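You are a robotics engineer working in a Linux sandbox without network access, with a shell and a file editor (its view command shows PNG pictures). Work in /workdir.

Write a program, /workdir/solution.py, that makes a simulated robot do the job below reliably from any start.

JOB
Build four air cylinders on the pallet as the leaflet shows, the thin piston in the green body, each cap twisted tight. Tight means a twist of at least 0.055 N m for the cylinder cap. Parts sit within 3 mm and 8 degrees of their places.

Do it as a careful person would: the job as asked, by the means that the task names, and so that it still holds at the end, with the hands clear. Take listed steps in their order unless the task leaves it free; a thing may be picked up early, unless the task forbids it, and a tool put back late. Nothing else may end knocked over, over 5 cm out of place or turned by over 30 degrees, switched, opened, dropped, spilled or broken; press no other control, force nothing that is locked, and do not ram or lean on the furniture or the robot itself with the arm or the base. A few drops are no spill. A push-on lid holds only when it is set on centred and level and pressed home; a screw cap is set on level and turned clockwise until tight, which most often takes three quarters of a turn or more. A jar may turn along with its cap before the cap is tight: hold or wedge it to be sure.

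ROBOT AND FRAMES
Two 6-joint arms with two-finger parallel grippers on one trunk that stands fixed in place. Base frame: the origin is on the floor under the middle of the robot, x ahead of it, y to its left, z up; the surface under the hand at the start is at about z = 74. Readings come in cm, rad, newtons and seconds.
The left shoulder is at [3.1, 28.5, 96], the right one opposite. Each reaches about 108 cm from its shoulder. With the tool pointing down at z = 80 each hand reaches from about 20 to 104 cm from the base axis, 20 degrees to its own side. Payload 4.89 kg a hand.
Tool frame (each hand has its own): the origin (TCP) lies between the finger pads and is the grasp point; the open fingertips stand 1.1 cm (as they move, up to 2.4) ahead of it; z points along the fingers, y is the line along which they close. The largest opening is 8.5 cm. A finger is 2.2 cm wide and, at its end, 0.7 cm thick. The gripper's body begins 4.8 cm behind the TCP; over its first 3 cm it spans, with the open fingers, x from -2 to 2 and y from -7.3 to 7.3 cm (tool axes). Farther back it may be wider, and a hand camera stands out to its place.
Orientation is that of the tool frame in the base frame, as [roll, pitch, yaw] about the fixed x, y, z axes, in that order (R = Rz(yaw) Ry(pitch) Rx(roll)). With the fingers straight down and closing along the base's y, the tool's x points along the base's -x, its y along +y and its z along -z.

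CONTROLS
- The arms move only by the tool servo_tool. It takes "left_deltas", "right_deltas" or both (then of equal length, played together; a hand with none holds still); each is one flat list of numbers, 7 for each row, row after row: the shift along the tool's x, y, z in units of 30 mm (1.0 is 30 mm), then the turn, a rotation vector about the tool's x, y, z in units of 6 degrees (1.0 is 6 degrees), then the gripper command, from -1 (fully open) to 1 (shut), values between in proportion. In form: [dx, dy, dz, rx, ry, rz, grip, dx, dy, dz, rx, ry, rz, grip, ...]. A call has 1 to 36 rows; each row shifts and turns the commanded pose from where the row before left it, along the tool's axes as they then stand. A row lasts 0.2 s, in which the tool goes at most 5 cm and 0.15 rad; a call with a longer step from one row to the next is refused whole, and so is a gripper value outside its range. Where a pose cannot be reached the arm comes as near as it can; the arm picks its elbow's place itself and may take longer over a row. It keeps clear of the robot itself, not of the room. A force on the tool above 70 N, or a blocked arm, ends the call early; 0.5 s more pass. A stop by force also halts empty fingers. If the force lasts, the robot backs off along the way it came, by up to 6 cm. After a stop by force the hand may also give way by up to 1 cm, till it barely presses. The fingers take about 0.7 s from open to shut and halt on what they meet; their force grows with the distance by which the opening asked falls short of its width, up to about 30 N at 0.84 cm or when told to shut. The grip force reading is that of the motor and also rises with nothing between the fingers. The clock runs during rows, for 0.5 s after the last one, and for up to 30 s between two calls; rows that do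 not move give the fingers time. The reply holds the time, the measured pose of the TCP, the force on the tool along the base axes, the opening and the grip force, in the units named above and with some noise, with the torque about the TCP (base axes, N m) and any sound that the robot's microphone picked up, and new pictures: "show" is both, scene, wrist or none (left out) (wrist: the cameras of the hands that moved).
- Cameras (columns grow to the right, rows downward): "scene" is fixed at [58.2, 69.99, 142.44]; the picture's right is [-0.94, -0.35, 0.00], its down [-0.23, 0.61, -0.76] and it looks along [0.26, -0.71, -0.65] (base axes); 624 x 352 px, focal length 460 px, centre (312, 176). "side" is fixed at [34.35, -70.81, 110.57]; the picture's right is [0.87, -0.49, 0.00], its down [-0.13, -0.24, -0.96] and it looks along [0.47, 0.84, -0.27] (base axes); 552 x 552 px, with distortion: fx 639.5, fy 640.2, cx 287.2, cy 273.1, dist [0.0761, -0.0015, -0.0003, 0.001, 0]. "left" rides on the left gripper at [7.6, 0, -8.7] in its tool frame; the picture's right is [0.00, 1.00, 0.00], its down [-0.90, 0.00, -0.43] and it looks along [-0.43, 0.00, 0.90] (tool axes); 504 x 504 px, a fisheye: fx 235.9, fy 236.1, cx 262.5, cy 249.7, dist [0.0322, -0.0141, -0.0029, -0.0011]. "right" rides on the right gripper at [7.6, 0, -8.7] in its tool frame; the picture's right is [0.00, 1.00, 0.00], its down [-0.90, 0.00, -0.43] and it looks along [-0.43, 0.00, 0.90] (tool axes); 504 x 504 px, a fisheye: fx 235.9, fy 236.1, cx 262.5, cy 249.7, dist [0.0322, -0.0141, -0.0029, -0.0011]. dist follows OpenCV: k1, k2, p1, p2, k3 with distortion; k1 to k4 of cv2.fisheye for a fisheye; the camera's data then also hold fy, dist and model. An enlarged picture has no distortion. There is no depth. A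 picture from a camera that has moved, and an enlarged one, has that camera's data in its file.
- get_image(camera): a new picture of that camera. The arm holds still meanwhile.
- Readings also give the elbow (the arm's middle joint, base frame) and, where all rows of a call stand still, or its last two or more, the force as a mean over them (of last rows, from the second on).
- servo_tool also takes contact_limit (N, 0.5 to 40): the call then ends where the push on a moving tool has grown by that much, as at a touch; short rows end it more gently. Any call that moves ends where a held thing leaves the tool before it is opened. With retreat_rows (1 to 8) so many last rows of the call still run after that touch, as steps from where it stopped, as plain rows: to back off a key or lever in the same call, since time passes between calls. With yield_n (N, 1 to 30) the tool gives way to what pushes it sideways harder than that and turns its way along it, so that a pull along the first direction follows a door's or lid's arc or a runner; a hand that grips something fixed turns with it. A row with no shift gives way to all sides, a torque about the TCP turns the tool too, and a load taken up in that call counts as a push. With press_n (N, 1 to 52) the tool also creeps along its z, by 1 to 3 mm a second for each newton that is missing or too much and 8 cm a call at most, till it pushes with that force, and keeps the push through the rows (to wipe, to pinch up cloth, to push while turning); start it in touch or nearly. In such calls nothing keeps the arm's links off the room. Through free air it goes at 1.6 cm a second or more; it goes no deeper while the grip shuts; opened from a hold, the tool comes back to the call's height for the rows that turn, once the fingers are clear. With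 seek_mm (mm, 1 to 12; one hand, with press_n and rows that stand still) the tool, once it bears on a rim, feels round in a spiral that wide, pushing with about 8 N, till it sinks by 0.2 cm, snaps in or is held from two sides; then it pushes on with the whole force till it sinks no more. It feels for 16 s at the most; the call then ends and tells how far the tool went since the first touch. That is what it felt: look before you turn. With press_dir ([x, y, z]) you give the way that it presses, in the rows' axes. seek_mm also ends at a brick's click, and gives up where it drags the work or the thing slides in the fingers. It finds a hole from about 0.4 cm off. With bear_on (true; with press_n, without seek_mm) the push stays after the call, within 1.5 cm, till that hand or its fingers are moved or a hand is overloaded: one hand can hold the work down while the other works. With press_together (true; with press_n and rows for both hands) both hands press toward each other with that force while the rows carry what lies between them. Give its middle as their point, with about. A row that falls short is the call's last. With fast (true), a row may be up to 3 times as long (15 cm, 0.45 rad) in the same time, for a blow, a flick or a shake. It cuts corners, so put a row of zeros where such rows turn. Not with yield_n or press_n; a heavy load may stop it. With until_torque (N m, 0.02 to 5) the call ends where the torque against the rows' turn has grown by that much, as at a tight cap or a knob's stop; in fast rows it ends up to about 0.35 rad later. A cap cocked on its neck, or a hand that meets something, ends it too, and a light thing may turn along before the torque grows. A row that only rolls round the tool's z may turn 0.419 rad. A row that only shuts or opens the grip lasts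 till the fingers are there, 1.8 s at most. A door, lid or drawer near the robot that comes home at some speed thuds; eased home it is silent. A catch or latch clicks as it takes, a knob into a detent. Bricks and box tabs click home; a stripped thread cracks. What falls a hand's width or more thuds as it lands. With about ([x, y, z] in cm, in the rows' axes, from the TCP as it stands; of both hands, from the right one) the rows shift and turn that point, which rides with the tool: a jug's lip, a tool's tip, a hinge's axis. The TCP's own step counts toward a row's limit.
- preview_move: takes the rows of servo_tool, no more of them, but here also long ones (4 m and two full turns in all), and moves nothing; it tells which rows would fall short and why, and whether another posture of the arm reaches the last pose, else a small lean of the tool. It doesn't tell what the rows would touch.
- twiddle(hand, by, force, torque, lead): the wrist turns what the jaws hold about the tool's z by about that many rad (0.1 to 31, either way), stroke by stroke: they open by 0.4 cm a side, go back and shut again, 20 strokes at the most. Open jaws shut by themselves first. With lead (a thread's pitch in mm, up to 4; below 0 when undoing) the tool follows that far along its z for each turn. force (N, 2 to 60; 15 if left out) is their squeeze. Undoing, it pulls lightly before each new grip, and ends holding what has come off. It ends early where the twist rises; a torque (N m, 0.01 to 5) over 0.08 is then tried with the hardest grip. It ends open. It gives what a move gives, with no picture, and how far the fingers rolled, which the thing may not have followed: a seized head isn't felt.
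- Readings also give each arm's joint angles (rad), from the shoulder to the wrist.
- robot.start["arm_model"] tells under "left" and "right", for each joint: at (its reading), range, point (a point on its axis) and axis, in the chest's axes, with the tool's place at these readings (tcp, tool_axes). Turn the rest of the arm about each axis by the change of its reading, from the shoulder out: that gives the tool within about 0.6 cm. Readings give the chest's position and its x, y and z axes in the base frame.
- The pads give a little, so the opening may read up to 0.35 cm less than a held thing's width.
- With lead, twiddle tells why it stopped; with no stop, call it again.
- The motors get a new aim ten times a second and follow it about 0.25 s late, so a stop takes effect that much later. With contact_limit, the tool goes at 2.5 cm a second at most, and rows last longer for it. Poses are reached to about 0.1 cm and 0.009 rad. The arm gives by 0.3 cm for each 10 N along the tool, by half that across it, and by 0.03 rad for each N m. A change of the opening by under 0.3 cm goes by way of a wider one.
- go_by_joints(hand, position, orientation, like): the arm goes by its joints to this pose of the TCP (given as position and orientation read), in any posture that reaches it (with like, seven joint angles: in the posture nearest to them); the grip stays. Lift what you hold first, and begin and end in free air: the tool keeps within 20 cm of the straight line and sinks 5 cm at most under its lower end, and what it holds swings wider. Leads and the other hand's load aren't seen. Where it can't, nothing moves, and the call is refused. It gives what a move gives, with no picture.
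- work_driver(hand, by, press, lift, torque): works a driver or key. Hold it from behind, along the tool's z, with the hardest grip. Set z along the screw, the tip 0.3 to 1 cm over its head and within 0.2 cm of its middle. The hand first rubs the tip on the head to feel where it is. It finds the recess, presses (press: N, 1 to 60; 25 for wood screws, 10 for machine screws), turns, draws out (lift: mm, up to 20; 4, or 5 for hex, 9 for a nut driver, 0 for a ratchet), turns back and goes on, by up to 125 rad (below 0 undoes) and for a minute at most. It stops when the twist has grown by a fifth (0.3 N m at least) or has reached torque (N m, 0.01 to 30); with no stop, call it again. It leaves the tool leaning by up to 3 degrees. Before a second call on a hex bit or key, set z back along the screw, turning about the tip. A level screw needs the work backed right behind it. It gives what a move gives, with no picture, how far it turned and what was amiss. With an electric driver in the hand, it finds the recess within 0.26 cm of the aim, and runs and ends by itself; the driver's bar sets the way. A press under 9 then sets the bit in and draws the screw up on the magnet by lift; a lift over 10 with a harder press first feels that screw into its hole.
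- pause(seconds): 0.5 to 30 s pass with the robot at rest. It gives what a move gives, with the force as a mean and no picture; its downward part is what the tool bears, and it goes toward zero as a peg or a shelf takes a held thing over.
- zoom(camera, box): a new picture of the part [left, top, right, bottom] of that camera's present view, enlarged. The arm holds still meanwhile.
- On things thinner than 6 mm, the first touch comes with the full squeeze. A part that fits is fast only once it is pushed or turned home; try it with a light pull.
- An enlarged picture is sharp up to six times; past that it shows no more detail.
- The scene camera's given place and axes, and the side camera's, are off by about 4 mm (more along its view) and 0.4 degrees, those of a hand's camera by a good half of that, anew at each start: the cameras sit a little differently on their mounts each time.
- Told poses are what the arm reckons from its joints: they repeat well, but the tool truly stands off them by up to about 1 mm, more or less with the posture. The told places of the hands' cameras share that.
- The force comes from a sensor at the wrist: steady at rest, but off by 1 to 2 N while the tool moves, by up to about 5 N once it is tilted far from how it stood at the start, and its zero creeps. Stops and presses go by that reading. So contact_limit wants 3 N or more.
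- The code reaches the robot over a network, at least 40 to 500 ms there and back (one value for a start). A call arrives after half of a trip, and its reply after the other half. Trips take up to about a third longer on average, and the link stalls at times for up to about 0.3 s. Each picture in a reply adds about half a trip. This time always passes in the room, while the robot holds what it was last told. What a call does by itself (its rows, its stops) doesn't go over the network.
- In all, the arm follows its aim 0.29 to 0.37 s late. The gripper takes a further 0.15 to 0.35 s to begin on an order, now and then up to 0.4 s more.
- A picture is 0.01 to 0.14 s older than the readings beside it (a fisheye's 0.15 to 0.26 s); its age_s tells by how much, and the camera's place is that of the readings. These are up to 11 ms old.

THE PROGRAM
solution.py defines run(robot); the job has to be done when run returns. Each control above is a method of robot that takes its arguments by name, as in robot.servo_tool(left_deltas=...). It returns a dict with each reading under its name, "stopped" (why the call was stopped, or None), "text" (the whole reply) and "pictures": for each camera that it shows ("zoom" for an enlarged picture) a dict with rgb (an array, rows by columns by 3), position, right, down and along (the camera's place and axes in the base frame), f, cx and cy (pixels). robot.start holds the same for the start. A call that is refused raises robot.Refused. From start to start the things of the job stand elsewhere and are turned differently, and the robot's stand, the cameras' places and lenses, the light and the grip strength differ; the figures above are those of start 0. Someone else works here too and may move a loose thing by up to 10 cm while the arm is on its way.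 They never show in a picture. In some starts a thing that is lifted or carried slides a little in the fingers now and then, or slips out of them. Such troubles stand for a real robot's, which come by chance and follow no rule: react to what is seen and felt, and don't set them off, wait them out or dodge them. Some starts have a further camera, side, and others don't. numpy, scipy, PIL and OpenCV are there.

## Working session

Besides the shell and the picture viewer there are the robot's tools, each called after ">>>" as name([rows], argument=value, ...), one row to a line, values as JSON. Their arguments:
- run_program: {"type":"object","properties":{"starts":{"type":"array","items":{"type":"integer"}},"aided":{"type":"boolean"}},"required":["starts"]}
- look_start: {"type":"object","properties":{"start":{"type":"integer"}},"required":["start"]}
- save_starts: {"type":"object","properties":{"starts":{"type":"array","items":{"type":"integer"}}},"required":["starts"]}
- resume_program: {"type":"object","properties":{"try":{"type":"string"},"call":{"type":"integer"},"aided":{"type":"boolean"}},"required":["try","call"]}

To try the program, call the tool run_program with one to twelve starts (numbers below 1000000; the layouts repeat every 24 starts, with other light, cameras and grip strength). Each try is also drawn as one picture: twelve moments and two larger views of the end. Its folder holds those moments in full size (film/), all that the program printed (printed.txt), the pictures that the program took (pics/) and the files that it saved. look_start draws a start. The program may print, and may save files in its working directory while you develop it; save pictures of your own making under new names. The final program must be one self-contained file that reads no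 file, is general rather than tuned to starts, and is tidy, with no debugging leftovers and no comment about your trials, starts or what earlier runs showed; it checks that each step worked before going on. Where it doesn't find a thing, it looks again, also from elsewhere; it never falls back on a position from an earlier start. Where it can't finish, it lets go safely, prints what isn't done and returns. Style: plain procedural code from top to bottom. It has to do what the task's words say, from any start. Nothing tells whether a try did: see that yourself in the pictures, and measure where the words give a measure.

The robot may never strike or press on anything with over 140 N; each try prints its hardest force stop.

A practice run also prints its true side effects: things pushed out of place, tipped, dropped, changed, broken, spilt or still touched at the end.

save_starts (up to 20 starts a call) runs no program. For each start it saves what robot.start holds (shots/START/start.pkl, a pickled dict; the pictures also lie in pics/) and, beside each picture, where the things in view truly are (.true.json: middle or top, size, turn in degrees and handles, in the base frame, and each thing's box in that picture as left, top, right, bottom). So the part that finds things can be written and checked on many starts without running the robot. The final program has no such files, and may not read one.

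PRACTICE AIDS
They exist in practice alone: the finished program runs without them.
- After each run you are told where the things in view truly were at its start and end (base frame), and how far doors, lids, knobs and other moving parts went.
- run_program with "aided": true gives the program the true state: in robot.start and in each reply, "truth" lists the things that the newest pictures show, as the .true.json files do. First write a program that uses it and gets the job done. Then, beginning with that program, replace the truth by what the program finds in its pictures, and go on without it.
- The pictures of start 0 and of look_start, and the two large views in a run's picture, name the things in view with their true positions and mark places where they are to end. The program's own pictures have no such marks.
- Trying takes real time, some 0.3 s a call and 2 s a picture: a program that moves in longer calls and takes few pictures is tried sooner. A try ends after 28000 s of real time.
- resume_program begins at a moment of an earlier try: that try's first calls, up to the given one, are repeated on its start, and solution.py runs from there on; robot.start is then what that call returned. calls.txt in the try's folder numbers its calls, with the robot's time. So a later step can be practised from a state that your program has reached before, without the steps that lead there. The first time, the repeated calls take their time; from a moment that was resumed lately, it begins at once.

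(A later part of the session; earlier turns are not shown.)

```bash
cd /workdir; ls dev; wc -l dev/p*.py; cat dev/mk2.sh; cat pr.sh
```

```text
X.npy
c1.py
c2.py
cache_10.pkl
cache_11.pkl
cache_2.pkl
cache_24.pkl
cache_25.pkl
cache_27.pkl
cache_28.pkl
cache_29.pkl
cache_31.pkl
cache_32.pkl
cache_33.pkl
cache_6.pkl
dbg.py
e1.py
e10.py
e11.py
e12.py
e13.py
e14.py
e2.py
e3.py
e4.py
e5.py
e6.py
e7.py
e8.py
e9.py
f1.py
f2.py
fingcal.pkl
lib0.py
mk.sh
mk2.sh
o1.py
off.py
p0_head.py
p1_vision.py
p2_models.py
p3_motion.py
p4_survey.py
p5_plan.py
p6_steps.py
p7_run.py
rollcal.pkl
rollcal_t.pkl
t1.py
t10.py
t11.py
t12.py
t13.py
t2.py
t3.py
t4.py
t5.py
t6.py
t7.py
t8.py
t9.py
vis0.py
x.py
   62 dev/p0_head.py
  168 dev/p1_vision.py
   74 dev/p2_models.py
  137 dev/p3_motion.py
  130 dev/p4_survey.py
   84 dev/p5_plan.py
  329 dev/p6_steps.py
   20 dev/p7_run.py
 1004 total
#!/bin/bash
cat /workdir/dev/p[0-9]_*.py /workdir/dev/dbg.py "$@" > /workdir/solution.py
#!/bin/bash
f=$(ls -d /workdir/runs/${1:-*}* | tail -1); echo $f
sed -e 's/left joints allow a turn[^]]*\]//; s/right joints allow a turn[^]]*\]//; s/the commanded pose now.*//; s/the force on the tool changed by as much as was asked/touch/g' $f/printed.txt | cut -c1-${2:-240}
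```

```bash
cd /workdir/dev; cat p0_head.py p1_vision.py p2_models.py
```

```text
import cv2
import numpy as np
from scipy import ndimage
from scipy.spatial.transform import Rotation

UP = np.array([0.0, 0.0, 1.0])
TABLE = 74.0
CAMERA_PLACE = np.array([7.6, 0.0, -8.7])
CAMERA_AXES = np.array([[0, -0.9029, -0.4299], [1, 0, 0], [0, -0.4299, 0.9029]])
EDGE_TRUST = 0.1
CHANNELS = {"grey": lambda r, g, b: (r + g + b) / 3,
            "orange": lambda r, g, b: np.minimum(r - b, 1.5 * (r - g)),
            "green": lambda r, g, b: np.minimum(g - r, 2 * (g - b)),
            "blue": lambda r, g, b: b - g,
            "yellow": lambda r, g, b: np.minimum(g - b, r - b) - np.maximum(r - g, 0) / 2,
            "red": lambda r, g, b: r - g + 2 * np.minimum(b - g, 0),
            "pale": lambda r, g, b: 2 * np.minimum(np.minimum(r, g), b) - np.maximum(np.maximum(r, g), b)}
LEAST_TINT = {"orange": 0.5, "green": 0.25, "blue": 0.38, "yellow": 0.1, "red": -0.05, "pale": 0.1}

# Each kind of part: height and radius (cm), and the channel in which it stands out.
PARTS = {"orange body": (2.5, 2.0, "orange"), "green body": (2.2, 2.0, "green"), "cap": (0.8, 2.0, "yellow"),
         "silver body": (2.5, 2.0, "pale"), "wide piston": (2.1, 0.98, "blue"), "thin piston": (2.1, 0.79, "yellow"),
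         "spring": (1.45, 0.735, "red")}
ROD = 0.385
UPRIGHT = (1, 1, 0.01, 1e-4, 1e-4)
POCKET_RADIUS = 2.07
PALLET_TOP = 78.04
POCKET_DEPTH = 0.62

# The leaflet's arrangement, in the pallet's frame: x toward the label, y to the left of that.
POCKETS = [(3.315, 5.78, "orange body"), (3.315, -5.78, "silver body"),
           (-3.315, 5.78, "green body"), (-3.315, -5.78, "orange body")]

# How each family is gripped (cm): its width there, and how far under its top the fingertips reach.
GRIPS = {"body": (4.0, 1.15), "piston": (0.77, 0.6), "spring": (1.47, 0.5), "cap": (4.0, 0.38)}
LEAST_SHARE = {"body": 0.45, "piston": 0.55, "spring": 0.42, "cap": 0.55}
CAP_SKIRT = 0.37
TWIST = 0.08
GIVE = np.array([0.015, 0.015, 0.03])

SIDES = {"left": 1, "right": -1}
STRETCH = 81.2
CARRY_HEIGHT = 87.5
HOVER = 3.5
# The gripper's body, camera and last wrist joint as spheres in the tool frame: x, y, z, radius.
HAND_BODY = [(0, 0, -7.5, 2.7), (0, 0, -11.5, 4.3), (0, 0, -15, 4.3), (0, 0, -19, 4.3), (0, 0, -24.2, 5.0),
             (7.6, 0, -9.5, 2.8), (5, 0, -11.5, 2.5), (-4, 0, -11, 2.0)]

CELL = 0.125
MAP_X, MAP_Y = np.arange(50, 118, CELL), np.arange(-56, 62, CELL)

state = {}


def unit(v):
    return v / np.maximum(np.linalg.norm(v, axis=-1, keepdims=True), 1e-9)


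def family(kind):
    return kind.split()[-1]


def project(view, points):
    q = (points - view["eye"]) @ view["axes"]
    return q[..., :2] / np.maximum(q[..., 2:], 1e-3) * view["f"] + view["centre"]


def sample(image, pixels):
    """Bilinear values at pixels; those outside the picture repeat its border."""
    return ndimage.map_coordinates(image, [pixels[..., 1], pixels[..., 0]], order=1, mode="nearest")


def channel(view, name):
    """One grey picture in which things of the named colour are bright."""
    if name not in view:
        view[name] = cv2.GaussianBlur(CHANNELS[name](*cv2.split(view["rgb"])), (0, 0), 0.7)
    return view[name]


def image_normals(view, points, along, outward):
    """Pixels of edge points and the unit normals there, pointing to the edge's outer side."""
    pixels = project(view, points)
    t = project(view, points + 0.01 * along) - pixels
    n = unit(t[:, ::-1] * [-1, 1])
    side = np.sum((project(view, points + 0.01 * outward) - pixels) * n, axis=1)
    return pixels, n * np.where(side < 0, -1, 1)[:, None]


def placed(view, model, position, axes):
    """A model's visible edges at a pose: channel, points in its own frame, pixels and normals."""
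    for name, points, along, outward in model(view, axes.T @ (view["eye"] - position)):
        pixels, normals = image_normals(view, position + points @ axes.T, along @ axes.T, outward @ axes.T)
        seen = sample(view["hidden"], pixels) == 0 if "hidden" in view else slice(None)
        yield name, points[seen], pixels[seen], normals[seen]


def best_shift(view, model, position, axes, shifts, step):
    """Of positions shifted on a grid, the one whose edges lie best on the picture's, and its score."""
    blur = max(1.0, 0.45 * step * view["f"] / np.linalg.norm(view["eye"] - position))
    slopes, total, count = {}, np.zeros(len(shifts)), 0
    for name, points, _, normals in placed(view, model, position, axes):
        if name not in slopes:
            smooth = cv2.GaussianBlur(channel(view, name), (0, 0), blur)
            g = np.dstack(np.gradient(smooth)[::-1]) * blur
            slopes[name] = np.pad(g / (np.linalg.norm(g, axis=2, keepdims=True) + 2.0), ((1, 1), (1, 1), (0, 0)))
        g = slopes[name]
        pixels = project(view, (position + points[::2] @ axes.T) + shifts[:, None])
        u = np.clip(np.rint(pixels).astype(int) + 1, 0, np.array(g.shape[1::-1]) - 1)
        total -= np.sum(g[u[..., 1], u[..., 0]] * normals[::2], axis=(1, 2))
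        count += len(points[::2])
    best = int(np.argmax(total))
    return position + shifts[best], total[best] / max(count, 1)


def find_edges(image, pixels, normals, reach):
    """Along each normal, the steepest fall within reach: its offset in pixels and its strength."""
    t = np.arange(-reach - 3, reach + 3.01, 0.5)
    profiles = sample(image, pixels[:, None] + t[None, :, None] * normals[:, None])
    fall = -2 * ndimage.gaussian_filter1d(profiles, 1.6, axis=1, order=1, mode="nearest")[:, 5:-5]
    t = t[5:-5]
    peak = (fall[:, 1:-1] >= fall[:, :-2]) & (fall[:, 1:-1] > fall[:, 2:])
    k = np.argmax(np.where(peak, fall[:, 1:-1] * (1 - 0.5 * (t[1:-1] / reach) ** 2), -1), axis=1) + 1
    i = np.arange(len(pixels))
    a, b, c = fall[i, k - 1], fall[i, k], fall[i, k + 1]
    offset = t[k] + 0.25 * np.clip((a - c) / np.minimum(a - 2 * b + c, -1e-9), -1, 1)
    inside = np.all((pixels > 2) & (pixels < np.array(image.shape[::-1]) - 3), axis=1)
    return offset, np.where(peak[i, k - 1] & inside, b, 0)


def fit_model(views, model, position, axes, spread, reaches=(7, 4, 2.5, 2)):
    """Refine a pose until the model's edges lie on the pictures' edges.

    spread: how far the pose may be off, as three shifts (cm) and three turns (rad) in the base axes.
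    Returns the pose and the share of the edges that was found.
    """
    spread = np.array(spread, float)
    total = np.zeros(6)
    for reach in reaches:
        rows, offsets, weights = [], [], []
        for view in views:
            for name, points, pixels, normals in placed(view, model, position, axes):
                offset, strength = find_edges(channel(view, name), pixels, normals, reach)
                arms = points @ axes.T
                moves = [e + 0 * arms for e in np.eye(3)] + [np.cross(e, arms) for e in np.eye(3)]
                rows.append(np.column_stack([
                    np.sum((project(view, position + arms + 1e-4 * m) - pixels) * normals, axis=1) / 1e-4
                    for m in moves]))
                offsets.append(offset)
                weights.append(np.clip(strength / 2.5 - 0.2, 0, 1))
        rows, offsets, weights = np.vstack(rows), np.concatenate(offsets), np.concatenate(weights)
        step = np.zeros(6)
        for scale in np.geomspace(reach, reach / 4, 6):
            w = weights / (1 + ((offsets - rows @ step) / scale) ** 2) ** 2 * EDGE_TRUST
            step = np.linalg.solve(rows.T @ (rows * w[:, None]) + np.diag(spread ** -2.0),
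                                   rows.T @ (w * offsets) - total / spread ** 2)
        total += step
        position = position + step[:3]
        axes = Rotation.from_rotvec(step[3:]).as_matrix() @ axes
    tolerance = max(1.3, 0.02 * views[0]["f"] / np.linalg.norm(views[0]["eye"] - position))
    found = (np.abs(offsets - rows @ step) < tolerance) & (weights > 0.15)
    return position, axes, float(np.sum(found) / max(len(found), 20))


def ring(name, radius, height, sign=1, eye=None, side=0, count=72):
    """A level circle, bright inside (sign 1) or outside; side 1 keeps the arc that faces the eye, -1 the rest."""
    a = np.arange(count) * 2 * np.pi / count
    out = np.column_stack([np.cos(a), np.sin(a), 0 * a])
    if side:
        out = out[side * (out @ eye - radius) > 0]
    return name, out * radius + [0, 0, height], np.cross(UP, out), out * sign


def flanks(name, radius, low, high, eye, count=10):
    """The two straight lines of an upright cylinder's outline."""
    reach = np.hypot(eye[0], eye[1])
    count = count if reach > radius + 2 else 0
    half = np.arccos(min(1.0, radius / reach))
    a = np.arctan2(eye[1], eye[0]) + np.repeat([-half, half], count)
    out = np.column_stack([np.cos(a), np.sin(a), 0 * a])
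    return name, out * radius + np.outer(np.tile(np.linspace(low, high, count), 2), UP), UP + 0 * out, out


def tip_depth(gap):
    """How far the fingertips stand ahead of the TCP at an opening."""
    return np.sqrt(5.7 ** 2 - (gap / 2 - 0.58) ** 2) - 3.27


def finger_model(view, eye):
    """The edges of the two finger pads in the tool frame, at the opening of that view."""
    inner, base = view["gap"] / 2 + 0.004, tip_depth(view["gap"]) - 3.70
    edges = []
    for s in (-1, 1):
        for x, y, z, outward in ((1.095, 0.159, np.linspace(0.2, 3.0, 20), (0, -s, 0)),
                                 (1.095, 0.666, np.linspace(0.2, 2.3, 20), (0, s, 0)),
                                 (-1.095, 0.0, np.linspace(0.3, 3.0, 20), (0, s, 0)),
                                 (1.095, np.linspace(0.25, 0.6, 8), 0.0, (0, 0, -1)),
                                 (1.095, np.linspace(0.05, 0.6, 10), 3.381, (0, 0, -1))):
            points = np.column_stack(np.broadcast_arrays(x, s * (inner + y), base + z))
            outward = outward + 0 * points
            edges.append(("grey", points, np.cross(outward, [1, 0, 0]), outward))
    return edges


def grid(step, *ranges):
    """Shifts on a grid that reaches so far along x, y and z."""
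    lines = [np.arange(-np.floor(r / step), np.floor(r / step) + 1) * step for r in ranges]
    return np.stack(np.meshgrid(*lines), axis=-1).reshape(-1, 3)


def mount_from_fingers(views):
    """The camera's true place and axes in the tool frame, from pictures given in that frame."""
    position, axes = np.zeros(3), np.eye(3)
    for step, reach in ((0.12, 0.85), (0.04, 0.2)):
        position, _ = best_shift(views[0], finger_model, position, axes, grid(step, reach, reach, reach), step)
    position, axes, found = fit_model(views, finger_model, position, axes, [0.5] * 3 + [0.005] * 3, (10, 7, 4, 3, 2))
    return axes.T @ (views[0]["eye"] - position), axes.T @ views[0]["axes"], found


def finger_mask(view, position, axes, gap):
    """The part of a hand camera's picture that the fingers cover."""
    mask = np.zeros(view["rgb"].shape[:2], np.uint8)
    tip = tip_depth(gap)
    for s in (-1, 1):
        corners = np.array([[x, s * (gap / 2 + y), tip + z] for x in (-1.15, 1.15)
                            for y, z in ((-0.03, 0.03), (0.75, 0.03), (-0.03, -3.8), (2.4, -3.8), (1.6, -1.5))])
        pixels = project(view, position + corners @ axes.T)
        cv2.fillConvexPoly(mask, cv2.convexHull(np.rint(pixels).astype(np.int32)), 255)
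    return mask


def body_edges(kind, eye):
    top, radius, colour = PARTS[kind]
    bore = 0.885 if kind == "green body" else 1.075
    return [ring("grey", 1.232, top - 0.03), ring("grey", 1.722, top - 0.01, -1), ring("grey", bore, top - 0.02, -1),
            ring(colour, radius, top - 0.02)]


def piston_edges(kind, eye):
    _, radius, colour = PARTS[kind]
    name, points, along, outward = ring(colour, radius, 0.39, 1, eye, -1)
    sight = eye - points
    reach = np.clip(-np.sum(points[:, :2] * sight[:, :2], axis=1) / np.sum(sight[:, :2] ** 2, axis=1), 0,
                    1.7 / sight[:, 2])
    clear = np.linalg.norm((points + reach[:, None] * sight)[:, :2], axis=1) > ROD
    edges = [(name, points[clear], along[clear], outward[clear]), ring(colour, radius, 0.03, 1, eye, 1)]
    if np.hypot(eye[0], eye[1]) > 0.42 * eye[2]:
        edges.append(ring(colour, ROD, 2.03, 1, eye, -1, 36))
    return edges


def spring_edges(kind, eye):
    """Both sides of the coiled wire."""
    turns = np.linspace(0, 4.5, 130)
    a = 2 * np.pi * turns
    wire = np.column_stack([0.685 * np.cos(a), 0.685 * np.sin(a), np.interp(turns, [0.55, 3.95], [0.07, 1.4])])
    along = unit(np.gradient(wire, axis=0))
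    across = unit(np.cross(along, eye - wire))
    return [("red", wire + 0.05 * s * across, along, s * across) for s in (-1, 1)]


def cap_edges(kind, eye):
    return [ring("yellow", 2.0, 0.76, 1, count=108), ring("yellow", 0.5, 0.78, -1, count=36)]


def part_model(kind):
    """The edges of a part that stands upright with the middle of its foot at the origin."""
    edges = {"body": body_edges, "piston": piston_edges, "spring": spring_edges, "cap": cap_edges}[family(kind)]
    return lambda view, eye: edges(kind, eye)


def pocket_model(view, eye):
    return [ring("grey", POCKET_RADIUS, 0, -1)]


def turned(angle):
    return Rotation.from_rotvec(angle * UP).as_matrix()


def fit_part(views, kind, position, axes, reach, spread):
    """Search a part within reach of a position, then fit it: its foot, its axes and the share found."""
    model = part_model(kind)
    spins = np.arange(16) * np.pi / 8 if kind == "spring" else [0.0]
    step = max(0.04, reach / 12)
    shifts = grid(step, reach, reach, 0)
    tries = [(*best_shift(views[0], model, position, axes @ turned(a), shifts, step), a) for a in spins]
    if step > 0.04:
        position = max(tries, key=lambda t: t[1])[0]
        return fit_part(views, kind, position, axes, min(0.4, 2.5 * step), spread)
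    position, _, spin = max(tries, key=lambda t: t[1])
    return fit_model(views, model, position, axes @ turned(spin), [*spread, 0.5 if kind == "spring" else 1e-4])


def pallet_model(view, eye):
    """The sides of the pallet's top plate and the rims of its pockets, from the middle of that plate."""
    edges = []
    for outward, half, length in (([1, 0, 0], 5.5, 7.0), ([0, 1, 0], 8.3, 4.2)):
        for s in (-1, 1):
            out = s * np.tile(outward, (int(6 * length), 1))
            along = np.cross(UP, out)
            edges.append(("grey", half * out + np.linspace(-length, length, len(out))[:, None] * along, along, out))
    name, points, along, outward = ring("grey", POCKET_RADIUS, 0, -1, count=40)
    return edges + [(name, points + [x, y, 0], along, outward) for x, y, _ in POCKETS]
```

```bash
cd /workdir/dev; cat p3_motion.py p4_survey.py p5_plan.py
```

```text
class Trouble(Exception):
    """A step did not go as it should."""


def call(control, **arguments):
    """Use a control that moves or waits, and keep its readings."""
    state["now"] = getattr(state["robot"], control)(**arguments)
    return state["now"]


def reading(hand, name):
    return np.array(state["now"][f"{hand}_{name}"], float)


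def tool_pose(hand):
    return reading(hand, "position"), Rotation.from_euler("xyz", reading(hand, "orientation")).as_matrix()


def tool_axes(yaw, tilt):
    """Fingers down with the camera toward the robot, then leant away from the camera and turned (degrees)."""
    return Rotation.from_euler("yz", [-tilt, yaw], degrees=True).as_matrix() @ np.diag([-1.0, 1.0, -1.0])


def follow(hand, poses, settle=1, **options):
    """Send the tool through poses, one row each. Returns why it stopped early, or None."""
    rows = []
    position, axes = state["aim"][hand]
    for goal, goal_axes in poses + poses[-1:] * settle:
        turn = Rotation.from_matrix(axes.T @ goal_axes).as_rotvec(degrees=True)
        rows.append([*(axes.T @ (goal - position) / 3), *(turn / 6), state["grip"][hand]])
        position, axes = goal, goal_axes
    for first in range(0, len(rows), 36):
        deltas = np.ravel(rows[first:first + 36]).tolist()
        stopped = call("servo_tool", show="none", **{f"{hand}_deltas": deltas}, **options)["stopped"]
        if stopped:
            break
    if stopped or "press_n" in options:
        position, axes = tool_pose(hand)
    if "press_n" in options:
        position = position - axes @ (GIVE * (axes.T @ reading(hand, "ft_force")))
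    state["aim"][hand] = (position, axes)
    return stopped


def line(start, goal, step=4.0, turn=0.13):
    """Poses along the straight way between two poses."""
    rotation = Rotation.from_matrix(start[1].T @ goal[1]).as_rotvec()
    count = int(np.ceil(max(1, np.linalg.norm(goal[0] - start[0]) / step, np.linalg.norm(rotation) / turn)))
    return [(start[0] + t * (goal[0] - start[0]), start[1] @ Rotation.from_rotvec(t * rotation).as_matrix())
            for t in np.arange(1, count + 1) / count]


def glide(hand, poses):
    """Follow poses through free air and check the arrival. The tracked aim is drawn toward the measured pose."""
    stopped = follow(hand, poses)
    (goal, goal_axes), (stands, axes) = poses[-1], tool_pose(hand)
    off = Rotation.from_matrix(goal_axes.T @ axes).as_rotvec()
    if stopped or np.linalg.norm(stands - goal) > 0.6 or np.linalg.norm(off) > 0.04:
        state["aim"][hand] = (stands, axes)
        note("glide failed", hand, stopped, goal, stands, off, extra(state["now"]))
        raise Trouble(f"the {hand} hand did not arrive ({stopped or 'out of reach'})")
    state["aim"][hand] = (goal + 0.4 * (stands - goal), goal_axes @ Rotation.from_rotvec(0.4 * off).as_matrix())


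def move(hand, position, axes=None, step=4.0):
    aim = state["aim"][hand]
    glide(hand, line(aim, (position, aim[1] if axes is None else axes), step))


def rise(hand, by):
    """Go straight up, and go on where the call ends because the fingers leave what they touched."""
    goal = (tool_pose(hand)[0] + by * UP, state["aim"][hand][1])
    for _ in range(3):
        if not follow(hand, line(state["aim"][hand], goal, 1.0)):
            break


def lower(hand, by, step=0.15, limit=4):
    """Go slowly straight down. Returns whether something was touched on the way."""
    position, axes = state["aim"][hand]
    return bool(follow(hand, line((position, axes), (position - by * UP, axes), step), contact_limit=limit))


def set_gap(hand, gap):
    grip = float(np.clip(1 - 2 * gap / 8.5, -1, 1))
    if grip != state["grip"][hand]:
        state["grip"][hand] = grip
        follow(hand, [state["aim"][hand]], settle=3)
    return float(reading(hand, "finger_gap"))


def look(hand, point, radius):
    """An enlarged picture from a hand's camera of all that lies within radius of a point."""
    position, axes = tool_pose(hand)
    place, mount = state["mount"][hand]
    eye, camera = position + axes @ place, axes @ mount
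    lens = state["lens"][hand]
    q = (point - eye) @ camera
    angle = np.arctan2(np.hypot(q[0], q[1]), q[2])
    bent = angle * np.polyval([*lens["dist"][::-1], 1], angle ** 2)
    half = np.clip(lens["f"] * np.arcsin(min(0.9, radius / np.linalg.norm(q))), 32, 200)
    middle = np.clip(lens["f"] * bent * unit(q[:2]) + [lens["cx"], lens["cy"]], half, 503 - half)
    box = np.rint([*(middle - half), *(middle + half)]).astype(int).tolist()
    picture = state["robot"].zoom(camera=hand, box=box)["pictures"]["zoom"]
    view = {"rgb": picture["rgb"].astype(np.float32), "eye": eye, "axes": camera, "f": picture["f"],
            "centre": np.array([picture["cx"], picture["cy"]]), "gap": float(reading(hand, "finger_gap"))}
    view["hidden"] = finger_mask(view, position, axes, view["gap"])
    return view


def calibrate(hand):
    """Find how the hand's camera sits on its mount from the edges of the finger pads."""
    views = []
    for gap, radius in ((5, 3.85), (2, 2.45)):
        set_gap(hand, gap)
        position, axes = tool_pose(hand)
        view = look(hand, position, radius)
        del view["hidden"]
        views.append({**view, "eye": axes.T @ (view["eye"] - position), "axes": axes.T @ view["axes"]})
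        note("calib gap", view["gap"], call("pause", seconds=0.5)[hand + "_finger_gap"])
    place, mount, found = mount_from_fingers(views)
    note("calib", hand, place - CAMERA_PLACE, found)
    if found > 0.6:
        state["mount"][hand] = (place, mount)
    return found > 0.6


def begin(robot):
    state.update(robot=robot, now=robot.start, aim={}, grip={}, mount={}, lens={}, held=None, hand=None,
                 parts=[], pockets=[], pallet=None, fixed=np.zeros((0, 4)))
    for hand in SIDES:
        state["aim"][hand] = tool_pose(hand)
        state["grip"][hand] = -1.0
        state["mount"][hand] = (CAMERA_PLACE, CAMERA_AXES)
        state["lens"][hand] = robot.get_image(camera=hand)["pictures"][hand]


def top_view(view, height):
    """A picture redrawn on a level plane, on the grid MAP_X by MAP_Y, and where it is valid."""
    points = np.dstack(np.broadcast_arrays(MAP_X[:, None], MAP_Y[None, :], height))
    pixels = project(view, points).astype(np.float32)
    rgb = cv2.remap(view["rgb"], pixels, None, cv2.INTER_LINEAR, borderMode=cv2.BORDER_REPLICATE)
    hidden = cv2.remap(view["hidden"], pixels, None, cv2.INTER_NEAREST, borderValue=255)
    return rgb, hidden == 0


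def disc(outer, inner=-1.0):
    """A kernel that takes the mean over a disc or a ring."""
    r = np.hypot(*np.meshgrid(*[np.arange(-int(outer / CELL), int(outer / CELL) + 1) * CELL] * 2))
    kernel = ((r <= outer) & (r > inner)).astype(np.float32)
    return kernel / kernel.sum()


def spots(view, kind):
    """Places on the table where something of a part's colour and size stands out: (contrast, foot)."""
    height, radius, colour = PARTS[kind]
    rgb, valid = top_view(view, TABLE + (0.4 if "piston" in kind else 0.8 * height))
    brightness = np.maximum(rgb.mean(axis=2), 25)
    if colour == "pale":
        tint = ndimage.gaussian_gradient_magnitude(np.log(brightness), 0.8) * 2.5
    else:
        tint = CHANNELS[colour](*cv2.split(rgb)) / brightness
    coloured = np.clip((tint - LEAST_TINT[colour]) / 0.25, 0, 1)
    inside = cv2.filter2D(coloured, -1, disc(radius, 0.9 if "body" in kind else -1))
    contrast = inside - 1.5 * cv2.filter2D(coloured, -1, disc(radius + 1.3, radius + 0.4))
    valid = ndimage.minimum_filter(valid, int(2 * radius / CELL) + 3)
    peaks = valid & (contrast == ndimage.maximum_filter(contrast, int(3 / CELL))) & (contrast > 0.15)
    return [(contrast[i, j], np.array([MAP_X[i], MAP_Y[j], TABLE])) for i, j in np.argwhere(peaks)]


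def find_parts(views, kind, known):
    """The parts of a kind that stand on the table apart from the known ones, the surest first."""
    found = []
    for contrast, foot, view in sorted([(*s, v) for v in views for s in spots(v, kind)], key=lambda s: -s[0]):
        near = [p for p in known + found if np.linalg.norm(p["foot"] - foot) < PARTS[p["kind"]][1] + 0.9]
        if near or np.hypot(*(state["leaflets"][:, :2] - foot[:2]).T).min() < 1 or on_pallet(foot, 0):
            continue
        foot, _, share = fit_part([view], kind, foot, np.eye(3), 0.6, UPRIGHT)
        if share > (0.3 if kind == "spring" else 0.6):
            found.append({"kind": kind, "foot": foot, "score": share + contrast})
    return sorted(found, key=lambda p: -p["score"])


def on_pallet(points, margin):
    position, axes = state["pallet"]
    return np.all(np.abs((points[..., :2] - position[:2]) @ axes[:2, :2]) < np.add([6.1, 8.8], margin), axis=-1)


def plan_view(views, height):
    """All pictures merged on a level plane, as a view from far above."""
    total, weight = 0.0, 1e-6
    for view in views:
        rgb, valid = top_view(view, height)
        share = np.minimum(ndimage.distance_transform_edt(valid), 40)[..., None] * view["f"] ** 2
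        total, weight = total + rgb * share, weight + share
    return {"rgb": (total / weight).astype(np.float32), "eye": np.array([MAP_X[0], MAP_Y[0], height + 1000]),
            "axes": np.array([[0, 1, 0], [1, 0, 0], [0, 0, -1.0]]), "f": 1000 / CELL, "centre": np.zeros(2)}


def find_pallet(views):
    """The middle of the pallet's plate and its axes (but for half a turn), and the share of its edges found."""
    plan = plan_view(views, PALLET_TOP)
    middle, shifts = np.array([84, 6, PALLET_TOP]), grid(0.6, 22, 28, 0)
    tries = [(*best_shift(plan, pallet_model, middle, turned(a), shifts, 0.6), a) for a in np.radians(np.arange(-90, 90, 6))]
    position, _, angle = max(tries, key=lambda t: t[1])
    return fit_model([plan], pallet_model, position, turned(angle), [1, 1, 1e-4, 1e-5, 1e-5, 0.1], (6, 4, 2.5, 2))


def label_contrast(view, position, axes):
    """How much the brightness varies where the label would be on a pallet so turned."""
    points = np.array([4.6, 0.25, 0]) + grid(0.1, 0.5, 2.3, 0)
    grey = sample(channel(view, "grey"), project(view, position + points @ axes.T))
    return grey.std() / grey.mean()


def table_edge(views, beyond):
    """The y of the table's left edge, which is the first long line along x to the left of beyond."""
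    for view in views:
        rgb, valid = top_view(view, TABLE)
        slope = ndimage.gaussian_filter(np.log(rgb + 10), (2, 1.5, 0), order=(0, 1, 0))
        rows = (MAP_X > 66) & (MAP_X < 82)
        line_strength = np.linalg.norm(np.median(slope[rows], axis=0), axis=1)
        lines = (line_strength > 0.01) & valid[rows].all(axis=0) & (MAP_Y > beyond) & (MAP_Y < beyond + 30)
        if lines.any():
            return MAP_Y[np.argmax(lines)]
    return beyond + 2


def as_posts(top):
    """A map of heights as upright posts 1 cm apart: x, y, radius, top."""
    top = ndimage.maximum_filter(top, 5)[2::8, 2::8]
    i, j = np.nonzero(top > 0)
    return np.column_stack([MAP_X[2::8][i], MAP_Y[2::8][j], np.full(len(i), 0.55), top[i, j]])


def find_leaflets(views):
    """The leaflets, which lean back from where warm paper begins behind the pallet, as posts."""
    middle = state["pallet"][0]
    rgb = plan_view(views, TABLE)["rgb"] + 5
    warmth = cv2.blur(np.log(rgb[..., 0] / rgb[..., 2]), (5, 3))
    rise = np.roll(warmth, -4, axis=0) - np.roll(warmth, 4, axis=0)
    edge = (rise > 0.14) & (rise < 0.6) & (np.abs(MAP_X - middle[0] - 12) < 5)[:, None]
    edge = ndimage.binary_opening(edge, np.ones((2, 40)))
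    starts = np.where(edge.any(axis=0), MAP_X[np.argmax(edge, axis=0)] + 0.3, np.inf)
    behind = np.abs(MAP_Y - middle[1]) < 14
    starts[behind] = np.minimum(starts[behind], min(starts[np.abs(MAP_Y - middle[1]) < 20].min(), middle[0] + 11))
    depth = MAP_X[:, None] - np.where(starts < ndimage.minimum_filter(starts, 160) + 2.5, starts, np.inf)
    return as_posts(np.where((depth > 0.3) & (depth < 17), np.minimum(TABLE + 1.96 * depth, 100.5), 0))


def find_others(views, parts):
    """The cabinet beside the table and the things of the next workplace, as posts."""
    points = np.dstack(np.meshgrid(MAP_X, MAP_Y, indexing="ij"))
    middle = state["pallet"][0]
    thing, seen = np.all(points < [middle[0] + 8, middle[1] - 12], axis=2), False
    for part in parts:
        thing &= np.linalg.norm(points - part["foot"][:2], axis=2) > PARTS[part["kind"]][1] + 1.0
    for view in views:
        rgb, valid = top_view(view, TABLE)
        shade = np.log(rgb + 5)
        ground = ndimage.median_filter(shade[::8, ::8], (13, 13, 1)).repeat(8, axis=0).repeat(8, axis=1)
        tape = ndimage.maximum_filter(CHANNELS["yellow"](*cv2.split(rgb)) > 0.3 * rgb.mean(axis=2), 7)
        thing &= ndimage.grey_closing((np.abs(shade - ground).max(axis=2) > 0.2) & ~tape, 13) | ~valid
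        seen = seen | valid
    top = np.where(ndimage.grey_opening(thing & seen & (points[..., 0] > 62), 10), TABLE + 8.3, 0)
    edge = table_edge(views, max([middle[1] + 12] + [p["foot"][1] + 2.5 for p in parts]))
    return as_posts(np.where(np.abs(points[..., 1] - edge - 12.8) < 9, 90.7, top))
def hand_spheres(gap):
    """The hand as spheres in the tool frame: x, y, z, radius."""
    tip, half = tip_depth(gap), gap / 2
    finger = [(half + 0.35, tip - 0.4, 0.4), (half + 0.35, tip - 1.5, 0.4), (half + 0.9, tip - 2.8, 0.6),
              (half + 1.6, tip - 4.3, 1.0), (half + 2.2, tip - 5.4, 1.2), (5.6, -7.5, 1.6)]
    return [(x, s * y, z, r) for y, z, r in finger for x in (-0.7, 0.7) for s in (-1, 1)] + HAND_BODY


def obstacles(spare=None):
    """All that stands in the way, as posts. What stands at the point spare is left out, and the pallet under it."""
    things = [(*p["foot"][:2], PARTS[p["kind"]][1], TABLE + PARTS[p["kind"]][0]) for p in state["parts"]]
    things += [(*p["place"][:2], 2.0, PALLET_TOP + 2.4) for p in state["pockets"] if p["contents"]]
    things = [t for t in things if spare is None or np.hypot(t[0] - spare[0], t[1] - spare[1]) > 1]
    if state["pallet"] and (spare is None or not on_pallet(spare, 0)):
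        position, axes = state["pallet"]
        things += [(*p[:2], 0.7, PALLET_TOP) for p in position + grid(0.9, 5.5, 8.2, 0) @ axes.T]
    return np.vstack([state["fixed"], *things])


def room(hand, poses, spheres, posts):
    """For each pose, how far (up to 3 cm) the arm stays from the posts and from the end of its reach."""
    positions, axes = (np.array(v) for v in zip(*poses))
    side = SIDES[hand]
    shoulder = np.array([6, 42 * side, 96])
    wrist = positions - 24.2 * axes[:, :, 2] - shoulder
    heading = np.arctan2(wrist[:, 1], wrist[:, 0]) + side * np.arcsin(13.4 / np.hypot(wrist[:, 0], wrist[:, 1]))
    outward = side * np.column_stack([-np.sin(heading), np.cos(heading), 0 * heading])
    wrist -= 10 * unit(np.cross(axes[:, :, 2], side * outward))
    least = np.minimum(STRETCH - np.linalg.norm(wrist + 13.4 * outward, axis=1), 3)
    balls = [(positions + axes @ s[:3], s[3]) for s in np.array(spheres)]
    for centres, radius in balls + [(shoulder + wrist + d * outward, 6.5) for d in (0, 6, 12.7)]:
        low, high = centres.min(axis=0) - radius - 5, centres.max(axis=0) + radius + 5
        near = posts[np.all((posts[:, :2] > low[:2]) & (posts[:, :2] < high[:2]), axis=1) & (posts[:, 3] > low[2])]
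        aside = np.maximum(np.linalg.norm(centres[:, None, :2] - near[:, :2], axis=2) - near[:, 2], 0)
        above = np.maximum(centres[:, 2:] - near[:, 3], 0)
        least = np.minimum(least, np.hypot(aside, above).min(axis=1, initial=99) - radius)
        if radius > 1.5:
            least = np.minimum(least, centres[:, 2] - radius - TABLE)
    return least


def tip_pose(tip, yaw, tilt, gap):
    """The tool's pose with a point between its fingertips, the nearer to their lower corners the more it leans."""
    axes = tool_axes(yaw, tilt)
    return tip - axes @ [0.02 * tilt, 0, tip_depth(gap)], axes


def best_yaw(hand, tip, tilt, gap, sweep=0):
    """The yaw that leaves the most room at a point and above it, also when turned on by sweep: (room, yaw)."""
    yaws = np.arange(-120 - sweep, 121, 5)
    poses = [tip_pose(tip + up * UP, yaw + turn, tilt, gap)
             for yaw in yaws for up in (0, HOVER) for turn in {0, sweep / 2, sweep}]
    rooms = room(hand, poses, hand_spheres(gap), obstacles(tip)).reshape(len(yaws), -1).min(axis=1)
    best = np.argmax(np.minimum(rooms, 1.5) - 0.002 * np.abs(yaws + sweep / 2))
    return min(rooms[best], 1.5), yaws[best]


def travel(hand, position, axes):
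    """Go to a pose at carrying height, by a way that is drawn back and up as far as the room requires."""
    start, gap = state["aim"][hand], float(reading(hand, "finger_gap"))
    spheres, ways = hand_spheres(gap) + [(0, 0, tip_depth(gap), min(gap / 2, 2))], []
    for limit, level in ((120, CARRY_HEIGHT), (86, CARRY_HEIGHT), (78, CARRY_HEIGHT), (70, CARRY_HEIGHT + 8)):
        first, last = (np.array([min(p[0], limit), p[1], max(p[2], level)]) for p in (start[0], position))
        ends = [np.arctan2(-a[0, 1], a[1, 1]) for a in (start[1], axes)]
        halfway = ((first + last) / 2, turned((ends[1] - ends[0]) / 2) @ start[1])
        stops = [start, (first, start[1]), halfway, (last, axes), (position, axes)]
        poses = [pose for a, b in zip(stops, stops[1:]) for pose in line(a, b, 3.0)]
        ways.append((min(room(hand, poses, spheres, obstacles()).min(), 1.0) - 0.05 * len(ways), poses))
    least, poses = max(ways, key=lambda way: way[0])
    note("  travel", hand, position.round(1), "ways", np.array([w[0] for w in ways]).round(1)) if least < 0.4 else None
    glide(hand, poses)


def park(hand):
    travel(hand, np.array([52, 36 * SIDES[hand], 104.0]), tool_axes(0, 0))


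def use(hand):
    """Make way for a hand: the one that worked before it goes aside."""
    if state["hand"] not in (hand, None):
        park(state["hand"])
    state["hand"] = hand
```

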